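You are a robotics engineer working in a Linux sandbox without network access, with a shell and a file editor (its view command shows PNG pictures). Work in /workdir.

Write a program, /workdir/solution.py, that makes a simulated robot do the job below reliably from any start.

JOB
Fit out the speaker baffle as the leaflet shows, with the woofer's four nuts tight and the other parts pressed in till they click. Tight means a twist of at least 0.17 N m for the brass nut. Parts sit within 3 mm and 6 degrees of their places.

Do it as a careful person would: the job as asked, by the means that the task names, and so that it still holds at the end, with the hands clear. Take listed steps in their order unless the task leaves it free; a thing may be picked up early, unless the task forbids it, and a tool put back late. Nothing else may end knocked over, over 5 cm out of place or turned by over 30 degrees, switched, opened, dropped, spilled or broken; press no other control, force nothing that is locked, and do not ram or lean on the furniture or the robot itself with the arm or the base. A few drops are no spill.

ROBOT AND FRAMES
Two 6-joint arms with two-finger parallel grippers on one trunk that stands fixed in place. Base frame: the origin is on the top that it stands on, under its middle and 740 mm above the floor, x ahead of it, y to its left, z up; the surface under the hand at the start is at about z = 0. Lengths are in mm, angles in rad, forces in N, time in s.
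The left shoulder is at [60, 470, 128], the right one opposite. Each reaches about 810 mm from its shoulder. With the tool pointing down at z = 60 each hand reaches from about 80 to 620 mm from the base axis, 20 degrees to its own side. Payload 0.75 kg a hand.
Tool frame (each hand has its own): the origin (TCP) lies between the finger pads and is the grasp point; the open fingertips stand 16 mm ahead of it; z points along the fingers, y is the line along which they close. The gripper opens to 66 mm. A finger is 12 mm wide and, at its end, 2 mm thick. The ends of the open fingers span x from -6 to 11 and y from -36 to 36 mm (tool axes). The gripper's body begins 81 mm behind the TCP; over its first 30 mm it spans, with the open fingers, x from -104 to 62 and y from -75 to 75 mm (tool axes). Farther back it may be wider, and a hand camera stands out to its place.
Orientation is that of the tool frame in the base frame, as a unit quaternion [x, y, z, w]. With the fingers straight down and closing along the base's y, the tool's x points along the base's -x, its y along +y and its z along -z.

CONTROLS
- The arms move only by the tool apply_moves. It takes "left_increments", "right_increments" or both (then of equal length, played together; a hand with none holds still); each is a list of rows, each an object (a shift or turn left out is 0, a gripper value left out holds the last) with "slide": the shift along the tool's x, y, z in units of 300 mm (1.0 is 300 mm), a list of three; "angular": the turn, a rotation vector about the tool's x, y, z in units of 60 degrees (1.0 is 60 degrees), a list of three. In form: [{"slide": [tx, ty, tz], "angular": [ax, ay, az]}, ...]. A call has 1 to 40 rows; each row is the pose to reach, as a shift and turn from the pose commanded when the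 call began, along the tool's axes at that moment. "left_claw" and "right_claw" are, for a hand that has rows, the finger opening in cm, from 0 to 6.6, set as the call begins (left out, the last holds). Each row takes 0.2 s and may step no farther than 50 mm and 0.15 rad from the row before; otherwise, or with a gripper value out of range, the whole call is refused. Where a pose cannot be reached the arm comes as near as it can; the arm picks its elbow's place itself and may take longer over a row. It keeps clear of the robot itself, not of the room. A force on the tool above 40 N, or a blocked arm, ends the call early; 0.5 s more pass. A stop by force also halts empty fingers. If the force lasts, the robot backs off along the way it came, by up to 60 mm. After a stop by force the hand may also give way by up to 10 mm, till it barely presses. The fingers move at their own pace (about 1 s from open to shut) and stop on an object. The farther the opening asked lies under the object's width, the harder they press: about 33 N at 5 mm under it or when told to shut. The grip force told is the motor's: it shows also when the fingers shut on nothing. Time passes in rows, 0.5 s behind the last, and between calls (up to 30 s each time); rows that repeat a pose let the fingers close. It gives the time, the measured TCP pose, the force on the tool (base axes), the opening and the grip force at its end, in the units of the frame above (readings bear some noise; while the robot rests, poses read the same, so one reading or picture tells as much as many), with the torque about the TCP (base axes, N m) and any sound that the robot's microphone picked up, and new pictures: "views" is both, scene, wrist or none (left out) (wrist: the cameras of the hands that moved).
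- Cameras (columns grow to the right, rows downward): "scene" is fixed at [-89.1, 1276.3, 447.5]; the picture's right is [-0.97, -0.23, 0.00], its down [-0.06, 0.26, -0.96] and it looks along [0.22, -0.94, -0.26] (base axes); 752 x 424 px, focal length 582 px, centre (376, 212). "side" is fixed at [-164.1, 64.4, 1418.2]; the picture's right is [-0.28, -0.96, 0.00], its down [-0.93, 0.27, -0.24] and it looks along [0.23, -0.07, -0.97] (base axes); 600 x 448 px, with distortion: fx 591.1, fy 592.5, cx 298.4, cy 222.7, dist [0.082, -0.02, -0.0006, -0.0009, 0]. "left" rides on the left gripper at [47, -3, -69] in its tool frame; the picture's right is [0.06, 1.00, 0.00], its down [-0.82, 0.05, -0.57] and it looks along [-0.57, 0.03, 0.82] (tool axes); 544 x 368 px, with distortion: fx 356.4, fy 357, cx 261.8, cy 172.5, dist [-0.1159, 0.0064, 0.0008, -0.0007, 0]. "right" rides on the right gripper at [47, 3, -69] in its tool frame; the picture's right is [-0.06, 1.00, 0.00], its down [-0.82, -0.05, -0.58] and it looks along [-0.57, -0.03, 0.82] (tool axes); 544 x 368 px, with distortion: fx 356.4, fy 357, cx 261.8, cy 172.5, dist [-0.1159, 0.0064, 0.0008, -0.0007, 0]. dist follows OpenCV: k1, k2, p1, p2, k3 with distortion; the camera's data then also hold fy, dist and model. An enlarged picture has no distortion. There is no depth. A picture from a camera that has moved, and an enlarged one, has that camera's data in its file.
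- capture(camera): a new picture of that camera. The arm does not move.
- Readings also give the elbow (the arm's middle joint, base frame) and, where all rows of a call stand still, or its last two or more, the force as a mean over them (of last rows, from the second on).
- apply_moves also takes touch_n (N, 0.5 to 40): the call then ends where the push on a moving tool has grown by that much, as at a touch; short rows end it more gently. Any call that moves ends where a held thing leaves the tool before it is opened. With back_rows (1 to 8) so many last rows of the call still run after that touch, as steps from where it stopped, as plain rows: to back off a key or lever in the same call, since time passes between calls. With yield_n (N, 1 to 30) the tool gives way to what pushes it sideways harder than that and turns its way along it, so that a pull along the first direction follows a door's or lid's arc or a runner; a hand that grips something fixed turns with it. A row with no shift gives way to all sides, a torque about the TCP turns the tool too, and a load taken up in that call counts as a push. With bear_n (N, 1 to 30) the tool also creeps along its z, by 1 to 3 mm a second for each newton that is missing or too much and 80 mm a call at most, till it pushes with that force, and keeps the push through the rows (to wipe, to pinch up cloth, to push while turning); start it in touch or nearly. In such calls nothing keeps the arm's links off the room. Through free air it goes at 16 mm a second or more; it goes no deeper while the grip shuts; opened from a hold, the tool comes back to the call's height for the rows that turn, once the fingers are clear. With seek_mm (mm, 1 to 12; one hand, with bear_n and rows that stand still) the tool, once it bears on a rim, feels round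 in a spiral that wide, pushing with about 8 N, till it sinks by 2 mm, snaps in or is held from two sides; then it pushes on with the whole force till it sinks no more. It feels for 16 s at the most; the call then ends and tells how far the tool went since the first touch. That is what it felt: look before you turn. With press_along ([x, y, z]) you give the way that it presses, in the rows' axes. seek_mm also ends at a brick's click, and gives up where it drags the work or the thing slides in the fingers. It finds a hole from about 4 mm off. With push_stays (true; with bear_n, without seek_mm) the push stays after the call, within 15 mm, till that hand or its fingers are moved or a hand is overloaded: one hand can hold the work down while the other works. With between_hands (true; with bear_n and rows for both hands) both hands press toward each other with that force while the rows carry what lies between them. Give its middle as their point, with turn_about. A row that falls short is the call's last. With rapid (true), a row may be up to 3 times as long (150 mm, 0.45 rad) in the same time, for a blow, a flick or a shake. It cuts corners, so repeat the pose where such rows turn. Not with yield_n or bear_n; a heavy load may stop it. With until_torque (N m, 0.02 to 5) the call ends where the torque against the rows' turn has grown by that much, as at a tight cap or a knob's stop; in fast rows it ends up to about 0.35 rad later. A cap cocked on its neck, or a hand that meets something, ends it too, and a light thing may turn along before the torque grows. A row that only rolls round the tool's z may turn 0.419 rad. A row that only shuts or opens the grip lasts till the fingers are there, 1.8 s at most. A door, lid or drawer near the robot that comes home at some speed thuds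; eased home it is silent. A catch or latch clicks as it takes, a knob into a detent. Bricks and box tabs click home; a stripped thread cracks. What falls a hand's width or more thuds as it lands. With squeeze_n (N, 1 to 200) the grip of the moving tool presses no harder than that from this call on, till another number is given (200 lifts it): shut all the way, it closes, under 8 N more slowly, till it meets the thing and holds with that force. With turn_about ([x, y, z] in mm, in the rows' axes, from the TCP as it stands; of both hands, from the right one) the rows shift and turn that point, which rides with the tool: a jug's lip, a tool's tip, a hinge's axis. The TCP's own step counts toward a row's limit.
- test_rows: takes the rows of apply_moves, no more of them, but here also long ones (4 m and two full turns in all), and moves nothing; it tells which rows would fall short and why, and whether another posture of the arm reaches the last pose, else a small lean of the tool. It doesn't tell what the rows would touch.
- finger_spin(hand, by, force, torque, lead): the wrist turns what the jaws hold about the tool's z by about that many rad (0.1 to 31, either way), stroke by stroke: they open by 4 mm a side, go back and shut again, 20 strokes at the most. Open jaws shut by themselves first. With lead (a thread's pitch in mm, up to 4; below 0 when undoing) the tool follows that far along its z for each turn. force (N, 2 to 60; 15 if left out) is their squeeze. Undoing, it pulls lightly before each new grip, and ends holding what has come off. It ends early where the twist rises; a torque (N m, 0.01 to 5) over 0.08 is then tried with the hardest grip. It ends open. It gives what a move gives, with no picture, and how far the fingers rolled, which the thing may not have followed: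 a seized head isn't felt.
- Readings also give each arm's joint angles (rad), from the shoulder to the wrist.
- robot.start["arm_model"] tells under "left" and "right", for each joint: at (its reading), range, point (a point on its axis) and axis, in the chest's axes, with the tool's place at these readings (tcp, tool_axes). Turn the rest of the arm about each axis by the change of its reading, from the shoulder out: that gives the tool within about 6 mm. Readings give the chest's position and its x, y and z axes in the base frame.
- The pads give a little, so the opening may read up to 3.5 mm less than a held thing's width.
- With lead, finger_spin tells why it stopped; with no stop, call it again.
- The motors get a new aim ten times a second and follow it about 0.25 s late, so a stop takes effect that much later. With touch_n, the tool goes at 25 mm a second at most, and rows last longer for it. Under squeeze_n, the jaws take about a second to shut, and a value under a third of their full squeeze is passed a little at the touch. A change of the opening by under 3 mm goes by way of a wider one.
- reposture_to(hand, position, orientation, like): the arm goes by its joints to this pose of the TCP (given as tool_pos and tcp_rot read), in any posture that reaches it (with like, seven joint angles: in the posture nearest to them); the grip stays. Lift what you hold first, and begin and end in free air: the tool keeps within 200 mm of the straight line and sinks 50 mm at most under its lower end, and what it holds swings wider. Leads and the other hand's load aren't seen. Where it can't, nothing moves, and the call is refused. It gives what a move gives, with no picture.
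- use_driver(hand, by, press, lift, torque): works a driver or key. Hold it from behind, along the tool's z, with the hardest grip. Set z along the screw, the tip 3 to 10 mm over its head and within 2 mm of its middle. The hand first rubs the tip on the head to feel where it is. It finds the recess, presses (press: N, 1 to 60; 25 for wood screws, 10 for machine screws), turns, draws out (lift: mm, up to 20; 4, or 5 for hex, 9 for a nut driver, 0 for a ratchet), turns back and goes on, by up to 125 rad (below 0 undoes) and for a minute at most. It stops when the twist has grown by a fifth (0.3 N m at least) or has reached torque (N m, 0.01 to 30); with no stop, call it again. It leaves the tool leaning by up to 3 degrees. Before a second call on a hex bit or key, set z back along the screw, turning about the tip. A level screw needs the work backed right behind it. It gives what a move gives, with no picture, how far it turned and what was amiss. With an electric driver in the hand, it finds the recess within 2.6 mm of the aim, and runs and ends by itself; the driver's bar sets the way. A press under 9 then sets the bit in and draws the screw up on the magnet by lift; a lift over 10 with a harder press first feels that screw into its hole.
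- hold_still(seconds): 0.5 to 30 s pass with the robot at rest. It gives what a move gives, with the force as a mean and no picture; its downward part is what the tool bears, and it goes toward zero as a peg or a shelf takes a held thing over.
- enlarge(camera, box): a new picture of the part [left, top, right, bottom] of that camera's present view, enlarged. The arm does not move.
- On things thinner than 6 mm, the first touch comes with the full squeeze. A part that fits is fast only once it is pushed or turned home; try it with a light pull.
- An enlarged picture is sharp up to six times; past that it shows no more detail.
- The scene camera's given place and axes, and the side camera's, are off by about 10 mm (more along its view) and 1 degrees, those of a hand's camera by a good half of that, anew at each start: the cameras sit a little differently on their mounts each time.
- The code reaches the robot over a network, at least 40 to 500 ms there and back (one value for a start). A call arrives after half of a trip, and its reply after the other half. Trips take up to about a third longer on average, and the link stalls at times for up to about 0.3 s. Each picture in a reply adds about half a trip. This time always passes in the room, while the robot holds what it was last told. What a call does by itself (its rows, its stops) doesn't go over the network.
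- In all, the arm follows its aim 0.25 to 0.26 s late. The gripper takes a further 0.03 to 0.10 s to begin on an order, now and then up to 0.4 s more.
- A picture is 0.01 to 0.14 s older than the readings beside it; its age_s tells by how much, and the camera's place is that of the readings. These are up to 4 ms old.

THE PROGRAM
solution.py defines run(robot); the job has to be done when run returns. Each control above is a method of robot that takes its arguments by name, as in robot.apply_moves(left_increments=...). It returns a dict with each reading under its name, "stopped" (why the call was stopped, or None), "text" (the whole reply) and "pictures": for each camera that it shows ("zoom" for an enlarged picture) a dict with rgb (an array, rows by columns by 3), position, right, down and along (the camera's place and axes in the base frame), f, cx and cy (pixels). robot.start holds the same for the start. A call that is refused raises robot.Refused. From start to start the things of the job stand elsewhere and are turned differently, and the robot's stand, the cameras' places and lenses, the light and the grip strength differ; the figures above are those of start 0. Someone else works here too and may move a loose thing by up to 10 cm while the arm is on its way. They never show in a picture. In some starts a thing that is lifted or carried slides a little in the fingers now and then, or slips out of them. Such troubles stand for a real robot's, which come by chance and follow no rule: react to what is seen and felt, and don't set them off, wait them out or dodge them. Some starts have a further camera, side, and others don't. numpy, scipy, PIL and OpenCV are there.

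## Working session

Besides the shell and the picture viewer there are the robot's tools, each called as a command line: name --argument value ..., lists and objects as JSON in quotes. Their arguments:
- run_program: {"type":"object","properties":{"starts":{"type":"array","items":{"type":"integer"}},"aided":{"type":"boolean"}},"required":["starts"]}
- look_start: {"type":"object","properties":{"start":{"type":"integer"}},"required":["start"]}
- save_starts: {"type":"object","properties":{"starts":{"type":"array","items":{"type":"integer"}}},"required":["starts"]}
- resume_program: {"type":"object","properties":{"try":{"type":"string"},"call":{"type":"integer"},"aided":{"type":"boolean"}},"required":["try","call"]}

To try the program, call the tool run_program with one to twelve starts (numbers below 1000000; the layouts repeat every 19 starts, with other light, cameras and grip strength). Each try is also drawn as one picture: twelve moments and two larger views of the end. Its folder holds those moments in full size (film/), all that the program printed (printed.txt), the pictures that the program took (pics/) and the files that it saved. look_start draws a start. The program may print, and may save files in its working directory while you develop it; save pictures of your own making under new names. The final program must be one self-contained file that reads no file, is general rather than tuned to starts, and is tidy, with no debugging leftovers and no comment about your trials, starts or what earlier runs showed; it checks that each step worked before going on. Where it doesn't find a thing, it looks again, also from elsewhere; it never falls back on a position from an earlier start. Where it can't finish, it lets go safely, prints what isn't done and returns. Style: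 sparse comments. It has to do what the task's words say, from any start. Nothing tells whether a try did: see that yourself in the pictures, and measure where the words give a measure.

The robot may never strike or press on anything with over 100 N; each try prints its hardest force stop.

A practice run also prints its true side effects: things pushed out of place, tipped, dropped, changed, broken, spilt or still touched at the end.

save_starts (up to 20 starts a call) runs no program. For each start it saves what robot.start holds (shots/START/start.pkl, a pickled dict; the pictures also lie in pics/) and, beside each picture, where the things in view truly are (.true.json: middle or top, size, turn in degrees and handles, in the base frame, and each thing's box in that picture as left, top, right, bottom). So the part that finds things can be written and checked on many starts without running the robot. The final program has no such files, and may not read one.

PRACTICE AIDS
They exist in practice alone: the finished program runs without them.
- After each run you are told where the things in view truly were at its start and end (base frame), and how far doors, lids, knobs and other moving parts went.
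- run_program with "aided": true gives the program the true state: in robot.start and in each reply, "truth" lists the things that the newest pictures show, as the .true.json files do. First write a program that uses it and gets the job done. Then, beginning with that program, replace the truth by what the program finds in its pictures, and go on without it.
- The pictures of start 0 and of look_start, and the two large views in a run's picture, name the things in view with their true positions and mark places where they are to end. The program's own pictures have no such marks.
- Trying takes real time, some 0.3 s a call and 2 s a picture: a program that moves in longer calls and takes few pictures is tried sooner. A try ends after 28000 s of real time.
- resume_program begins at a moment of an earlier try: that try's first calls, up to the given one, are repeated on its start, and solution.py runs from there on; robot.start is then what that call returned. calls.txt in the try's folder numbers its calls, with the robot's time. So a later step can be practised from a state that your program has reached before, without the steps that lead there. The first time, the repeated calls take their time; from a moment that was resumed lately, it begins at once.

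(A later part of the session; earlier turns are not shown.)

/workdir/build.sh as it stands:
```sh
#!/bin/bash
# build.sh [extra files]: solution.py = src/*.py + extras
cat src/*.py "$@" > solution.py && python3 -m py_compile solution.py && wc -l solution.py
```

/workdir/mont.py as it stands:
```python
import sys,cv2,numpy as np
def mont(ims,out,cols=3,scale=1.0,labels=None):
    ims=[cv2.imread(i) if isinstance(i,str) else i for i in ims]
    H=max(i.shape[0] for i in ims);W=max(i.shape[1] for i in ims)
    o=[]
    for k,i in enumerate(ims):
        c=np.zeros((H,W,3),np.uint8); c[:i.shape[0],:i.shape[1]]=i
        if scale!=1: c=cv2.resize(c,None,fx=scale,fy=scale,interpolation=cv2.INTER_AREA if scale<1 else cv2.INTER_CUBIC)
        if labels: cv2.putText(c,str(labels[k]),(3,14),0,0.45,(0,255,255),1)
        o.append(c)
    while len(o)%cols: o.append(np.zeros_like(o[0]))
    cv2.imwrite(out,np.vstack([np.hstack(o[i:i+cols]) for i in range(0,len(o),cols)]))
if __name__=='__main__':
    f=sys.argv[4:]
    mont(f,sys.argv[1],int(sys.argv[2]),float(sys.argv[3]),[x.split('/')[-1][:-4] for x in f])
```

```bash
cd /workdir && cat src/g_bench.py src/h_job.py
```

```text
def attitudes(kind, step=20):
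    """Orientations that cover every way in which the part may lie."""
    found = []
    for tilt in np.linspace(0, math.pi, round(180 / step / 2) * 2 + 1):
        for heading in np.linspace(0, 2 * math.pi, max(1, round(360 / step * math.sin(tilt))), endpoint=False):
            tipped = spin(vec(math.cos(heading), math.sin(heading), 0) * tilt)
            found += [tipped @ spin(UP * turn) for turn in np.arange(0, (kind.period or 0.1) - 0.01, step * DEG)]
    return found


def resting(kind, R, x, y, ground):
    """The pose with that orientation whose middle lies over x, y."""
    middle = R[:, 2] * kind.height / 2
    return Pose(R, (x - middle[0], y - middle[1], ground - (kind.shape.points @ R[2]).min()))


def untwisted(kind, pose):
    """The same pose of a round part, with its y axis level."""
    if kind.period:
        return pose
    return Pose(spin(UP * math.atan2(pose.axis[1], pose.axis[0])) @ spin(EY * pose.tilt), pose.p)


class Bench:
    """What is known of the things on the bench."""

    def __init__(self, arms):
        self.parts, self.board, self.baffle, self.margin = [], None, None, 30
        self.fixtures = Shape().rod(55, 0, 400, (-10, 0))
        for arm in arms:
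            self.fixtures.rod(100, 0, 9, arm.linkage.shoulder[:2]).rod(65, 0, 170, arm.linkage.shoulder[:2])

    @property
    def things(self):
        return self.parts + [thing for thing in (self.baffle, self.board) if thing]

    @property
    def fitted(self):
        return [part for part in self.parts if part.seat]

    def carrier(self, slot):
        return next(thing for thing in self.fitted + [self.baffle] if thing.kind is slot.carrier)

    def move_baffle(self, pose):
        self.baffle.pose = pose
        for part in self.fitted:
            part.pose = pose @ part.seat

    def around(self, point, reach, skip=()):
        return [thing for thing in self.things
                if thing not in skip and norm((thing.middle - point)[:2]) < thing.kind.radius + reach]

    def screens(self, point, skip):
        return [(thing.kind.shape, thing.pose) for thing in self.around(point, 200, [self.board, *skip])]

    def ground(self, point):
        """The height of the surface under a point."""
        for thing, half, top in ((self.baffle, (160, 95), BOARD_TOP + PANEL), (self.board, (380, 125), BOARD_TOP)):
            if thing and (np.abs(thing.pose.inv() @ point)[:2] < half).all():
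                return top
        return 0.0

    def behind(self, points):
        """How far points lie beyond the board's far edge, where the leaflet and the tubs stand."""
        if not self.board:
            return np.full(len(points), -1e3)
        return (points - self.board.pose.p) @ self.board.pose.R[:, 1] * np.sign(self.board.pose.R[0, 1]) - 125

    def room(self, points, skip=None):
        """The least gap between these points and anything else."""
        slope = self.margin + 0.7 * points[:, 2] - self.behind(points)
        gaps = [points[:, 2].min(), self.fixtures.distance(points).min(), 0.8 * slope.min()]
        for thing in self.around(points[0], 170, [skip]):
            gaps.append(thing.kind.shape.distance(thing.pose.inv() @ points).min())
        return min(gaps)

    def note_margin(self):
        """The leaflet leans back from behind the farthest part."""
        self.margin = max([30] + [self.behind(part.bounds(6)).max() for part in self.parts])

    def level(self, a, b, skip):
        """A height at which a hand or its load passes over everything between two points."""
        near = {thing for s in np.linspace(0, 1, 8) for thing in self.around(a + (b - a) * s, 170, [skip])}
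        return max([45] + [thing.bounds(0)[:, 2].max() for thing in near]) + 25

    def spots(self, thing):
        """Free, flat places where a part can be set down."""
        size = max(thing.kind.radius, thing.kind.height / 2)
        ring = np.array([(math.cos(a), math.sin(a), 0) for a in np.arange(12) * math.pi / 6] + [(0, 0, 0)])
        for x, y in itertools.product(range(110, 440, 20), range(-560, 561, 20)):
            grounds = {self.ground(point) for point in vec(x, y, 0) + ring * (size + 10)}
            if grounds in ({0.0}, {BOARD_TOP}):
                spot = vec(x, y, min(grounds))
                if self.room(spot + ring * (size + 25) + UP * 12, thing) > 2:
                    yield spot


Plan = namedtuple('Plan', 'cost arm grasp width goal final')
LEANS = (0, -12, 12, -24, 24, -40, 40, -50, 50, -65, 65, -90, 90, -128, 128, -140, 140, 180)


class Planner:
    """Chooses the arm and grasp for a part, and whether it goes straight to its slot or is first set down."""

    def __init__(self, bench, arms):
        self.bench, self.arms, self.failed = bench, arms, []

    def effort(self, arm, tool, opening, skip):
        if tool.axis[2] > -0.45 or not (arm.reaches(tool) and arm.reaches(tool.shifted(UP * 30 - tool.axis * 30))):
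            return math.inf
        points = tool @ gripper_points(min(opening, OPEN))
        room = self.bench.room(points, skip)
        if room < 0.5:
            return math.inf
        q = arm.solve(tool)
        repeats = sum(norm(tool.minus(other) * (1, 1, 1, 60, 60, 60)) < 25 for other in self.failed)
        overhang = max(0, self.bench.behind(points).max() + 15) / 60
        return 3 / min(room, 8) + overhang + 0.2 * abs(q[5]) + 0.3 * abs(q[3]) + 0.3 / q[2] + 1.5 * repeats

    def grasp(self, thing, turn, lean):
        """The tool's pose in the part's frame."""
        kind, R = thing.kind, aim(turn * DEG, lean * DEG)
        if abs(lean) <= 24:
            bite = min(kind.height - kind.tips - abs(lean) * 0.1, 24) / 2
            return Pose(R, UP * (kind.tips + abs(lean) * 0.1 + bite) - R @ vec(2, 0, TIP - bite))
        grasp = Pose(R, UP * (kind.height * 1.2 + kind.tips) / 2.2 - R @ vec(3, 0, TIP - min(kind.height * 0.35, 9)))
        lowest = (thing.pose @ grasp @ finger_points(0, 1, [0]))[:, 2].min()
        return grasp.shifted(thing.pose.R[2] * max(0, thing.bounds(0)[:, 2].min() + 2 - lowest))

    def picks(self, thing):
        """The best pick of each family that leads to the same choice of placings."""
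        best = {}
        for (turn, width), lean in itertools.product(thing.kind.grips, LEANS):
            grasp = self.grasp(thing, turn, lean)
            tool = thing.pose @ grasp
            if abs(tool.R[2, 1]) > (0.55 if abs(lean) <= 24 else 0.12) or (width == 12 and abs(lean) > 12):
                continue
            for arm in self.arms:
                cost = self.effort(arm, tool, width + 14, thing) + min(abs(lean), 36) / 15 + (width == 40)
                family = arm, lean, round(turn % ((thing.kind.period or DEG) / DEG))
                if cost < best.get(family, (math.inf,))[0]:
                    best[family] = cost, arm, grasp, width, lean
        return sorted(best.values(), key=lambda pick: pick[0])

    def placing(self, pick, thing, poses, final):
        cost, arm, grasp, width, _ = pick
        return min((Plan(cost + self.effort(arm, pose @ grasp, width + 8, thing), arm, grasp, width, goal, final)
                    for pose, goal in poses), key=lambda plan: plan.cost)

    def plan(self, thing, slot):
        kind, carrier = thing.kind, self.bench.carrier(slot)
        self.bench.note_margin()
        picks = self.picks(thing)
        turns = np.arange(0, 2 * math.pi - 0.01, kind.period or 15 * DEG)
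        places = [(carrier.pose @ place, place) for place in (slot.place @ flat(0, 0, 0, turn) for turn in turns)]
        direct = [self.placing(pick, thing, places, True) for pick in picks if abs(pick[4]) <= (0 if kind is NUT else 24)]
        if direct and min(plan.cost for plan in direct) < math.inf:
            return min(direct, key=lambda plan: plan.cost)
        return self.relay(thing, picks, places)

    def relay(self, thing, picks, places):
        """Stands the part up, or else lays it down, within reach of an arm that can fit it."""
        kind = thing.kind
        ease = {arm: min(self.placing((0, arm, self.grasp(thing, turn, lean), width, lean), thing, places, True).cost + abs(lean)
                         for turn, width in kind.grips[:2] for lean in (0, -12, 12)) for arm in self.arms}
        finisher = min(ease, key=ease.get)
        target = places[0][0].p
        spots = [spot for spot in self.bench.spots(thing)
                 if 220 < norm((spot - finisher.linkage.shoulder)[:2]) < 545]
        spots.sort(key=lambda spot: norm(spot - thing.middle) + 0.7 * norm(spot - target) + 2 * max(0, spot[0] - target[0] + 60))
        for standing in (True, False):
            plans = []
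            for pick in [pick for pick in picks if (abs(pick[4]) <= 50) == standing][:4]:
                _, arm, grasp, _, lean = pick
                tipped = np.eye(3) if standing else spin(grasp.R[:, 1] * -np.sign(lean) * math.pi / 2)
                near = [spot for spot in spots if norm((spot - arm.linkage.shoulder)[:2]) < 560]
                for rank, spot in enumerate(near[:120:8]):
                    poses = [resting(kind, spin(UP * yaw) @ tipped, *spot) for yaw in np.arange(12) * 30 * DEG]
                    if not standing:
                        poses = [pose for pose in poses if self.raisable(arm, thing, pose)]
                    if poses:
                        plan = self.placing(pick, thing, zip(poses, poses), False)
                        plans.append(plan._replace(cost=plan.cost + 0.1 * rank))
                        if plan.cost < pick[0] + 1.3:
                            break
            if plans and min(plan.cost for plan in plans) < math.inf:
                return min(plans, key=lambda plan: plan.cost)
        return None

    def raisable(self, arm, thing, pose):
        """Whether a part laid down like this can be stood up from there."""
        laid = Thing(thing.kind, untwisted(thing.kind, pose))
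        for turn, width in thing.kind.grips:
            tool = laid.pose @ self.grasp(laid, turn, -50)
            if abs(tool.R[2, 1]) < 0.12 and self.effort(arm, tool, width + 14, thing) < 3.5:
                return True
        return False


class Job:
    def __init__(self, robot):
        self.robot = robot
        self.arms = [Arm(robot, side) for side in ('left', 'right')]
        self.bench = Bench(self.arms)
        self.planner = Planner(self.bench, self.arms)
        self.busy = set(self.arms)

    def park(self, arm):
        arm.travel(Pose(aim(0, 20 * DEG), arm.linkage.shoulder * (1, 1, 0) + (210, 0, 250)), 130, claw=OPEN)
        self.busy.discard(arm)

    def go(self, arm, goal, **args):
        for other in self.busy - {arm}:
            self.park(other)
        self.busy.add(arm)
        level = self.bench.level(arm.tool.p, goal.p, arm.load) if self.bench.parts else 130
        arm.travel(goal, level, rest=2, **args)

    def outlook(self, arm, point, distance, like=None, slant=20 * DEG):
        """The best tool pose from which to see a point."""
        choices = []
        for yaw, lean in itertools.product(np.arange(-180, 180, 20) * DEG, np.arange(-36, 37, 12) * DEG):
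            choices.append(aim(yaw, lean))
        found = []
        for R in choices + ([like] if like is not None else []):
            tool = arm.viewpoint(point, R, distance, 12 * DEG)
            steep = angle_between(tool @ arm.eye.p - point, UP)
            if steep < 50 * DEG and arm.reaches(tool):
                turn = abs(arm.solve(tool)[5]) * 0.2 if like is None else norm(rotvec_of(R @ like.T)) * 0.5
                found.append((abs(steep - slant) + turn, tool))
        for _, tool in sorted(found, key=lambda f: f[0]):
            if self.bench.room(tool @ gripper_points(OPEN)) > 12:
                return tool
        return None

    def recognise(self, view, thing, reach):
        """The part's pose near where it is thought to be, whichever way it lies."""
        kind, middle = thing.kind, thing.middle
        others = self.bench.screens(middle, [thing])
        turns = attitudes(kind) if kind.radius < 50 else [spin(UP * a * DEG) @ thing.pose.R for a in range(-6, 7, 3)]
        turns = hint(thing, turns)
        poses = view.slide(kind.shape, [resting(kind, R, *middle[:2], self.bench.ground(middle)) for R in turns], reach)
        fits = [view.fit(kind.alone, pose, (14, 9, 6, 4), trust_of(8, 12), others) for pose in poses[:6]]
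        fit = max(fits, key=lambda f: (f.share - 0.3) * f.count)
        if fit.pose.tilt < 4 * DEG:
            level = flat(*fit.pose.p, fit.pose.yaw)
            fit = view.fit(kind.alone, level, (4, 4), trust_of(3, (0.3, 0.3, 3)), others)
        log(' recognise', kind.name, 'moved', Thing(kind, fit.pose).middle - middle, 'foot', fit.pose.p, 'tilt', fit.pose.tilt / DEG, fit.share, fit.count)
        draw(view, [(kind.alone, fit.pose, others)], 'see' + kind.name)
        return fit

    def inspect(self, thing, arm, like=None):
        view_from = self.outlook(arm, thing.middle, 125 + 1.5 * max(thing.kind.radius, thing.kind.height / 2), like)
        if view_from is None:
            raise Setback('no view of the %s' % thing.kind.name)
        self.go(arm, view_from, claw=OPEN)
        fit = self.recognise(arm.look(thing.bounds(16)), thing, 18)
        if fit.share < 0.45:
            raise Setback('the %s is not where it was' % thing.kind.name)
        thing.pose = untwisted(thing.kind, fit.pose)

    def pick(self, thing, plan):
        arm, kind = plan.arm, thing.kind
        tool = thing.pose @ plan.grasp
        above = ((thing.pose @ kind.shape.points - tool.p) @ -tool.axis).max() + TIP + 10
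        start = tool.shifted(-tool.axis * above)
        self.go(arm, start, claw=plan.width + 14)
        view = arm.look(thing.bounds(8))
        fit = view.fit(kind.alone, thing.pose, (12, 8, 5), trust_of(1.5, 1.5), self.bench.screens(thing.middle, [thing]))
        log(' before grasp', fit.pose.minus(thing.pose) * (1, 1, 1, 57, 57, 57), fit.share, fit.count)
        draw(view, [(kind.alone, fit.pose, ())], 'pre' + kind.name)
        if fit.count > 20 and fit.share < 0.35:
            raise Setback('the %s has moved' % kind.name)
        tool = tool.shifted(Thing(kind, fit.pose).middle - thing.middle)
        thing.pose = fit.pose
        arm.settle(tool.shifted(-tool.axis * above), 2.5)
        arm.line(tool, 7)
        arm.settle(tool, 1.5)
        arm.grip(0)
        log(' gripped', arm.opening, 'of', plan.width, tool.minus(arm.tool)[:3])
        if abs(arm.opening - plan.width + 1) > 4:
            raise Setback('the fingers missed the %s' % kind.name)
        held = arm.tool.inv() @ thing.pose
        middle = held @ (UP * kind.height / 2)
        closing = held.R @ plan.grasp.R[:, 1] if kind.period else unit(EY - held.axis * held.axis[1])
        R = swing(closing, EY) @ held.R
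        arm.load, arm.held = thing, Pose(R, middle * (1, 0, 1) - R[:, 2] * kind.height / 2)
        arm.line(arm.tool.shifted(UP * 18), 8, rest=0)

    def check_load(self, arm, view):
        kind = arm.load.kind
        fit = view.fit(kind.alone, arm.tool @ arm.held, (14, 8, 5, 4), trust_of(2, (2, 2, 3 if kind.period else 0.01)))
        log(' in hand', (arm.tool.inv() @ fit.pose).minus(arm.held) * (1, 1, 1, 57, 57, 57), (arm.tool.inv() @ fit.pose).p, fit.share, fit.count)
        arm.load.pose, arm.held = fit.pose, arm.tool.inv() @ fit.pose

    def release(self, arm, opening):
        thing = arm.load
        if thing:
            thing.pose = untwisted(thing.kind, arm.tool @ arm.held)
        arm.grip(opening)
        arm.load = None
        arm.line(arm.tool.shifted(-arm.tool.axis * 45), 15, rest=0)

    def set_down(self, plan):
        arm = plan.arm
        self.go(arm, (plan.goal @ arm.held.inv()).shifted(UP * 20))
        self.check_load(arm, arm.look())
        goal = plan.goal @ arm.held.inv()
        arm.line(goal.shifted(-UP * 2), 5, touching=True)
        log(' set down', arm.tool.minus(goal) * (1, 1, 1, 57, 57, 57), arm.force)
        self.release(arm, plan.width + 12)

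    def sight_carrier(self, view, slot, load):
        """Updates the baffle's pose so that it is exact at the slot."""
        bench, carrier = self.bench, self.bench.carrier(slot)
        point = carrier.pose @ slot.place.p
        pieces = BAFFLE.alone + [(part.kind.shape, part.seat) for part in bench.fitted if part.kind is not NUT]
        others = bench.screens(point, [bench.baffle] + [part for part in bench.fitted if part.kind is not NUT])
        rough = view.fit(pieces, bench.baffle.pose, (16, 10, 6, 4), trust_of((4, 4, 1.5), (0.4, 0.4, 1)), others)
        bench.move_baffle(rough.pose)
        others = bench.screens(point, [carrier])
        fit = view.fit(carrier.kind.alone, carrier.pose, (4, 3), trust_of((0.7, 0.7, 0.3), (0.1, 0.1, 0.3)), others)
        exact = fit.pose @ slot.place.p
        level = flat(0, 0, 0, (fit.pose @ (carrier.seat or Pose()).inv()).yaw)
        bench.move_baffle(level.shifted(exact - level @ (carrier.seat or Pose()) @ slot.place.p))
        log(' carrier', exact - point, rough.share, rough.count, fit.share, fit.count)
        draw(view, [(carrier.kind.alone, fit.pose, others)] + ([(load.kind.alone, load.pose, ())] if load else []), 'hover' + slot.kind.name)
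        return rough

    def insert(self, slot, plan):
        arm, kind = plan.arm, slot.kind
        thing, carrier = arm.load, self.bench.carrier(slot)
        planned = (carrier.pose @ plan.goal @ plan.grasp).R

        def goal(height):
            place = (carrier.pose @ plan.goal).shifted(UP * height)
            if kind.period:
                return place @ arm.held.inv()
            R = swing(planned @ arm.held.axis, UP) @ planned
            return Pose(R, place.p - R @ arm.held.p)

        def offset():
            return (arm.tool @ arm.held).p - (carrier.pose @ plan.goal).p

        self.go(arm, goal(slot.travel + 30))
        for attempt in range(5):
            view = arm.look()
            self.check_load(arm, view)
            self.sight_carrier(view, slot, thing)
            arm.line(goal(slot.travel + 4), 8)
            if attempt == 0:
                continue
            arm.settle(goal(slot.travel + 3.5), 0.8)
            log(' hover', offset(), arm.force)
            arm.line(goal(slot.travel - 7), 2.5, touching=True, rest=2)
            log(' lowered', offset(), arm.force)
            if offset()[2] > slot.travel - 2:
                low = goal(slot.travel - 5)
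                arm.follow([arm.joints(low.shifted(vec(math.cos(a), math.sin(a), 0) * min(a * 0.4, 4))) for a in np.arange(1, 20) * 0.9]
                           + [arm.joints(low)], touching=True)
                log(' wiggled', offset(), arm.force)
            if offset()[2] < slot.travel - 2:
                break
        else:
            log(' NOT ENTERED')
        finish(self, arm, slot, offset, goal)
        thing.seat = (carrier.seat or Pose()) @ plan.goal
        self.release(arm, plan.width + 8)
        self.bench.move_baffle(self.bench.baffle.pose)
        verify(self, arm, thing, slot)

    def install(self, slot):
        seen = None
        for _ in range(8):
            loose = [part for part in self.bench.parts if part.kind is slot.kind and not part.seat]
            thing = seen or min(loose, key=lambda part: norm(part.middle - self.bench.carrier(slot).pose @ slot.place.p))
            plan = self.planner.plan(thing, slot) or Plan(0, min(self.arms, key=lambda arm: norm(arm.linkage.shoulder - thing.middle)), Pose(), 0, None, False)
            self.inspect(thing, plan.arm, (thing.pose @ plan.grasp).R if plan.goal else None)
            plan, seen = self.planner.plan(thing, slot), thing
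            if plan is None:
                raise Setback('no grasp for the %s' % slot.kind.name)
            log(slot.kind.name, plan.arm.side, 'final' if plan.final else 'relay', plan.cost, 'lean', (180 - plan.grasp.tilt / DEG), 'to', plan.goal.p, 'tilt', plan.goal.tilt / DEG, 't', now())
            self.pick(thing, plan)
            if plan.final:
                return self.insert(slot, plan)
            self.set_down(plan)
```

```bash
cd /workdir && cat exp/dev_tail.py exp/e6.py lib.py tmp/fake.py
```

```text
# ---------------- dev harness ----------------
import pickle, time as _time
np.set_printoptions(precision=1, suppress=True, linewidth=170)
_LOG = open('out.txt', 'w'); _REC = []; _TRUTH = {}
def log(*a): _LOG.write(' '.join(('%.2f' % x) if isinstance(x, float) else str(x) for x in a) + '\n'); _LOG.flush()
def dump(): pickle.dump(_REC, open('log.pkl', 'wb'))
class Spy:
    def __init__(s, robot): s._r = robot; s.start = robot.start; s.Refused = robot.Refused; s.truth = list(robot.start.get('truth') or []); s.rec('start', {}, robot.start)
    def rec(s, n, k, r):
        q = dict(r)
        if r.get('pictures'):
            q['pictures'] = {c: dict(p, rgb=cv2.imencode('.png', p['rgb'])[1]) for c, p in r['pictures'].items()}
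            s.truth = r.get('truth') or []
        _REC.append((n, {a: b for a, b in k.items()}, q))
    def __getattr__(s, n):
        def f(**k):
            r = getattr(s._r, n)(**k); s.rec(n, k, r); return r
        return f
def draw(view, items, name):
    im = view.rgb[:, :, ::-1].astype(np.uint8).copy(); m = view.blind > 0; im[m] = im[m] // 2 + np.uint8([50, 0, 50])
    for k, (pieces, pose, others) in enumerate(items):
        for x, y in view.edges(pieces, pose, others)[1]: cv2.circle(im, (int(x * 8), int(y * 8)), 7, [(0, 0, 255), (0, 255, 0), (255, 0, 255), (255, 255, 0)][k % 4], -1, cv2.LINE_AA, 3)
    cv2.imwrite('o_%03d_%s.jpg' % (len(_REC), name.replace(' ', '_')), im)

_VIEWS = []
def trace(arm, view, q): _VIEWS.append(dict(i=len(_REC) - 1, side=arm.side, q=q, R=view.pose.R, p=view.pose.p, errors=arm.errors.copy(), opening=arm.opening, load=arm.load and arm.load.kind.name))
def now(): return next(r['time'] for n, k, r in _REC[::-1] if 'time' in r)
def dump(): pickle.dump(_REC, open('log.pkl', 'wb')); pickle.dump(_VIEWS, open('views.pkl', 'wb'))
def txt(r): return ' | '.join(l for l in r['text'].split('\n') if not l.startswith(('left', 'right', 'chest', 'time', 'truth', 'stops so far'))).replace('; the commanded pose is now the measured one', ';=')[:300]

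NAMES = {'speaker baffle': BAFFLE, 'speaker board': BOARD, **{s.kind.name: s.kind for s in LEAFLET}}
def true_thing(t):
    k = NAMES[t['name']]; R = spin(UP * t['yaw'] * DEG) @ spin(EX * (t['tilt'] if t['tilt'] > 60 else 0) * DEG)
    th = Thing(k, untwisted(k, Pose(R, np.array(t['centre']) - R[:, 2] * k.height / 2))); return th
def nearest_truth(thing):
    c = [t for t in ROBOT.truth if NAMES.get(t['name']) is thing.kind]
    return min(c, key=lambda t: norm(thing.middle - t['centre'])) if c else None
def hint(thing, turns):
    t = nearest_truth(thing)
    log(' truth', t and (t['centre'], t['tilt'], t['yaw']))
    return [R for R in turns if abs(Pose(R).tilt / DEG - t['tilt']) < 21] or turns if t else turns
def survey(s):
    shots = []
    for arm in s.arms:
        sg = 1 if arm.side == 'left' else -1; pics = []
        for heading, radius, lean in ((-80, 400, 12), (-48, 400, 12), (-16, 400, 12), (16, 400, 12), (85, 230, 30), (30, 230, 30), (-25, 230, 30), (-80, 230, 30)):
            a = heading * DEG * sg; R = aim(a, lean * DEG); cam = arm.linkage.shoulder * (1, 1, 0) + vec(radius * math.cos(a), radius * math.sin(a), 330)
            s.go(arm, Pose(R, cam - R @ arm.eye.p)); pics.append((arm.q, s.robot.capture(camera=arm.side)['pictures'][arm.side]))
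        c = []
        for yaw, lean, d in itertools.product(np.arange(0, 360, 30) * DEG, vec(-25, -5, 15, 35) * DEG, (240, 320)):
            T = arm.viewpoint(s.bench.baffle.pose @ vec(-10, 0, PANEL), aim(yaw, lean), d)
            if arm.reaches(T) and arm.lowest(T) > 110 and s.bench.room(T @ gripper_points(OPEN)) > 30 and abs(arm.solve(T)[5]) < 2.2: c.append((T, arm.solve(T)))
        pick = [min(c, key=lambda v: norm(v[1] - arm.q))]
        while len(pick) < 4: pick.append(max(c, key=lambda v: min(norm((v[1] - p[1]) * (2, 2, 2, 1, 1, .5)) for p in pick)))
        for T, q in sorted(pick, key=lambda v: v[1][5]):
            s.go(arm, T); pics.append((arm.q, s.robot.capture(camera=arm.side)['pictures'][arm.side]))
        arm.find_fingers([p for _, p in pics])
        for q, p in pics[:2] + pics[8:]:
            v = arm.view(p, q); B = s.bench.baffle.pose
            if not v.sees(v.pixels(B.p), 20): continue
            P = v.slide(BAFFLE.shape, [B.nudged(vec(0, 0, dz, 0, 0, a * DEG)) for a in range(-6, 7, 2) for dz in (-8, 0, 8)], 50, 2.5)
            f = max((v.fit(BAFFLE.alone, p_, (12, 8, 5, 3, 3), trust_of(30, 4)) for p_ in P[:3]), key=lambda f: f.share)
            if f.share > 0.5 and f.count > 200: shots.append(sight_of(arm, q, v, f))
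    t0 = s.bench.baffle.pose; s.bench.baffle.pose = calibrate(s.arms, shots, t0); log('baffle', len(shots), s.bench.baffle.pose.minus(t0) * (1, 1, 1, 57, 57, 57), now())
    for a in s.arms: log(a.side, a.errors[:3], a.errors[3:11] / DEG, a.errors[11:14], a.errors[14:] / DEG)
    _VIEWS.append({a.side: a.errors for a in s.arms})
def finish(s, arm, slot, offset, goal):
    def state(tag, r): log('  ', tag, 't', r['time'], offset(), 'F', arm.force, 'Mz', r[arm.side + '_moment'][2], 'w', arm.opening, r[arm.side + '_finger_force'], 'q5', arm.q[5], txt(r))
    if slot.kind is not NUT:
        arm.line(goal(-3), 3, touching=True); log('   pushed', offset(), arm.force)
        for F in (6, 12, 20, 30):
            r = arm.press(F, 2.4); state('press %d' % F, r)
            if 'click' in r['text']: break
        return
    arm.line(goal(-3), 3, touching=True); log('   pushed', offset(), arm.force)
    nth = sum(p.kind is NUT for p in s.bench.fitted); T = arm.tool
    free = [a for a in np.arange(-2.8, 2.81, .2) if arm.reaches(T @ flat(0, 0, 0, a - arm.q[5])) and s.bench.room(T @ flat(0, 0, 0, a - arm.q[5]) @ BODY) > 5]
    lo, hi = min(free), max(free); log('   range', lo, hi, len(free))
    def peek():
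        v = arm.look(); draw(v, [], 'spin'); t = nearest_truth(arm.load); b = nearest_truth(s.bench.baffle); log('    truth', t and (t['centre'], t['yaw'], t['tilt']), b and (b['centre'], b['yaw']))
    peek(); total = 0
    for i in range(9):
        q0 = arm.q[5]
        if hi - q0 > .3:
            r = arm.roll(hi - q0, 0.41, claw=0, wait=4 if i else 0, squeeze_n=(12, 20, 200, 12)[nth], until_torque=0.12); state('turn', r); total += arm.q[5] - q0
            if nth == 0: peek()
            if r['stopped']: break
        r = arm.roll(lo - arm.q[5], 0.41, claw=29, wait=2); state('back', r)
    log('   total', total); peek()
    for tq in (0.2, 0.3, 0.45, 0.7)[:2 + 2 * (nth == 3)]:
        if hi - arm.q[5] < 1.0: arm.roll(-2, 0.41, claw=29, wait=2)
        r = arm.roll(0.9, 0.04, claw=0, wait=5, squeeze_n=200, until_torque=tq); state('tight %.2f' % tq, r); peek()
        r = arm.roll(-0.15, 0.15, claw=29, wait=3); state('relax', r)
    arm.lag = np.zeros(6)
def verify(s, arm, thing, slot):
    T = arm.viewpoint(thing.middle, arm.tool.R, 125 + 1.5 * thing.kind.radius, 12 * DEG)
    if arm.reaches(T) and s.bench.room(T @ gripper_points(OPEN)) > 5: arm.line(T, claw=OPEN, rest=2)
    v = arm.look(); s.sight_carrier(v, slot, None); t = nearest_truth(thing); b = nearest_truth(s.bench.baffle)
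    f = v.fit(thing.kind.alone, thing.pose, (12, 8, 5, 3), trust_of(3, (2, 2, 2)), s.bench.screens(thing.middle, [thing]))
    log(' verify', thing.pose.inv() @ f.pose.p, f.pose.tilt / DEG, f.share, 'truth', t and (t['centre'], t['tilt'], t['yaw']), b and (b['centre'], b['yaw']))
def with_board(th):
    b = next(t for t in th if t.kind is BAFFLE); w = next(t for t in th if t.kind is WOOFER)
    return th if any(t.kind is BOARD for t in th) else th + [Thing(BOARD, flat(330 if b.pose.p[0] > 300 else 280, -220 if b.pose.p[1] < -200 else b.pose.p[1], 0, -90 * DEG))]
def run(robot):
    global ROBOT
    ROBOT = robot = Spy(robot); s = Job(robot)
    T = {t['name'] + str(t['centre']): t for t in robot.start['truth'] if t['name'] in NAMES}; th = with_board([true_thing(t) for t in T.values()])
    s.bench.baffle, s.bench.board = [next(t for t in th if t.kind is k) for k in (BAFFLE, BOARD)]; s.bench.board.pose.p[2] = 0
    try:
        survey(s); s.bench.parts = [t for t in th if t.kind not in (BAFFLE, BOARD)]
        first = round(s.bench.board.pose.p[1]) in FIRST
        for slot in LEAFLET[:5] if first else LEAFLET[5:]:
            if now() > 520: break
            try: s.install(slot)
            except Exception as e:
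                import traceback; log('FAILED', slot.kind.name, repr(e) if isinstance(e, Setback) else traceback.format_exc())
                for a in s.busy: a.grip(OPEN); a.load = None; a.line(a.raised(a.tool, 110))
        for a in list(s.busy): s.park(a)
    except Exception:
        import traceback; log(traceback.format_exc())
    dump()
FIRST = (180, -20, -170)
import glob,pickle,sys,os
for _f in sorted(glob.glob('/workdir/src/*.py')): exec(compile(open(_f).read(),_f,'exec'))
from mont import mont
np.set_printoptions(precision=2,suppress=True,linewidth=170)
def load(d):
    L=pickle.load(open(d+'/log.pkl','rb'))
    for n,k,r in L:
        for c,p in (r.get('pictures') or {}).items(): p['rgb']=cv2.imdecode(p['rgb'],1)
    return L
class Fake:
    def __init__(s,L): s.start=L[0][2]
def over(view, items, scale=1, gamma=1):
    im=(255*(view.rgb[:, :, ::-1]/255)**gamma).astype(np.uint8); m=view.blind>0; im[m]=im[m]//2+np.uint8([50,0,50]); im=cv2.resize(im,None,fx=scale,fy=scale)
    for k,(pieces,pose,others) in enumerate(items):
        for x,y in view.edges(pieces,pose,others)[1]: cv2.circle(im,(int(((x+.5)*scale-.5)*8),int(((y+.5)*scale-.5)*8)),7,[(0,0,255),(0,255,0),(255,0,255),(255,255,0)][k%4],-1,cv2.LINE_AA,3)
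    return im
"""Kinematic stand-in for the robot: catches coding errors and shows plans, offline."""
import sys,pickle,json,glob,os,time; import numpy as np
os.makedirs('/tmp/fk',exist_ok=True); 
src=open('/workdir/solution.py').read(); G={}; os.chdir('/tmp/fk'); exec(compile(src,'solution.py','exec'),G); globals().update({k:v for k,v in G.items() if not k.startswith('__')})
def mk(s):
    d=pickle.load(open(f'/workdir/shots/{s}/start.pkl','rb')); T={}
    for f in glob.glob(f'/workdir/shots/{s}/pics/*.true.json'):
        for t in json.load(open(f))['things']: T[t['name']+str(t['centre'])]=t
    d['truth']=list(T.values()); return d
class R:
    Refused=RuntimeError
    def __init__(s,n): s.start=mk(n)
for n in map(int,sys.argv[1:]):
    r=R(n); s=Job(r); th=with_board([true_thing(t) for t in r.start['truth'] if t['name'] in NAMES])
    s.bench.baffle,s.bench.board=[next(t for t in th if t.kind is k) for k in (BAFFLE,BOARD)]; s.bench.board.pose.p[2]=0; s.bench.parts=[t for t in th if t.kind not in (BAFFLE,BOARD)]
    out=[]; t0=time.time()
    for slot in LEAFLET:
        loose=[p for p in s.bench.parts if p.kind is slot.kind and not p.seat]
        if not loose: continue
        thing=min(loose,key=lambda p:norm(p.middle-s.bench.carrier(slot).pose@slot.place.p)); o=slot.kind.name[:1]+slot.kind.name.split()[-1][:2]+':'
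        for i in range(4):
            p=s.planner.plan(thing,slot)
            if os.environ.get('K')==slot.kind.name: print([(round(k[0],1),k[1].side,k[3],k[4]) for k in s.planner.picks(thing)],thing.pose.R.round(1),thing.pose.p)
            if p is None: o+='NONE'; break
            if s.outlook(p.arm,thing.middle,125+1.5*max(thing.kind.radius,thing.kind.height/2),(thing.pose@p.grasp).R) is None: o+='BLIND'
            o+=p.arm.side[0]+('%d'%round(180-p.grasp.tilt/DEG)).lstrip('0')+('' if p.cost<4.5 else '!')
            if p.final: break
            o+='(%d,%d)'%tuple(p.goal.p[:2]); thing.pose=untwisted(thing.kind,p.goal)
        thing.seat=(s.bench.carrier(slot).seat or Pose())@(p.goal if p and p.final else slot.place); s.bench.move_baffle(s.bench.baffle.pose); out.append(o)
    print(n,' '.join(out),'%.0fs'%(time.time()-t0))
```

```bash
cd /workdir; ./build.sh exp/dev_tail.py exp/e6.py && K=resistor python3 tmp/fake.py 1 2
```

```text
1272 solution.py
[(np.float64(5.1), 'right', 40, 90), (np.float64(5.1), 'right', 40, 128), (np.float64(5.5), 'right', 40, -90), (np.float64(6.8), 'right', 40, 65)] [[ 0.4  0.  -0.9]
 [-0.9  0.  -0.4]
 [ 0.   1.   0. ]] [ 188.9 -320.9    6. ]
[(np.float64(5.1), 'right', 40, 90), (np.float64(5.2), 'right', 40, 128), (np.float64(5.5), 'right', 40, 65), (np.float64(5.5), 'right', 40, -90), (np.float64(5.6), 'right', 40, -65), (np.float64(5.6), 'right', 40, -50), (np.float64(5.7), 'right', 40, -128), (np.float64(5.9), 'right', 40, 50)] [[ 0.5  0.  -0.9]
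 [-0.9  0.  -0.5]
 [ 0.   1.   0. ]] [ 176.5 -256.2    6. ]
[(np.float64(0.7), 'right', 12, 0), (np.float64(1.4), 'right', 12, 12), (np.float64(1.6), 'right', 12, -12), (np.float64(1.9), 'right', 40, 0), (np.float64(2.6), 'right', 40, 12), (np.float64(2.9), 'right', 40, -12), (np.float64(3.4), 'right', 40, 24), (np.float64(3.8), 'right', 40, -24), (np.float64(4.4), 'right', 40, 40), (np.float64(5.0), 'right', 40, -40), (np.float64(5.1), 'right', 40, -50)] [[ 0.9 -0.5  0. ]
 [ 0.5  0.9  0. ]
 [ 0.   0.   1. ]] [ 170. -260.    0.]
1 wwo:l bnu:l50!(250,240)l bnu:l bnu:l bnu:l ptu:r ttw:r cbo:r lco:r sco:r rre:r90!(176,-256)r50!(170,-260)r sca:r lca:r 27s
[] [[-0.9  0.  -0.5]
 [-0.5 -0.   0.9]
 [ 0.   1.   0. ]] [ 166.5 -375.6    6. ]
2 wwo:l bnu:l bnu:l bnu:l bnu:l ptu:r ttw:r cbo:r lco:r sco:r rre:NONE sca:r lca:r90!(204,-171)r50!(190,-180)r 25s
```

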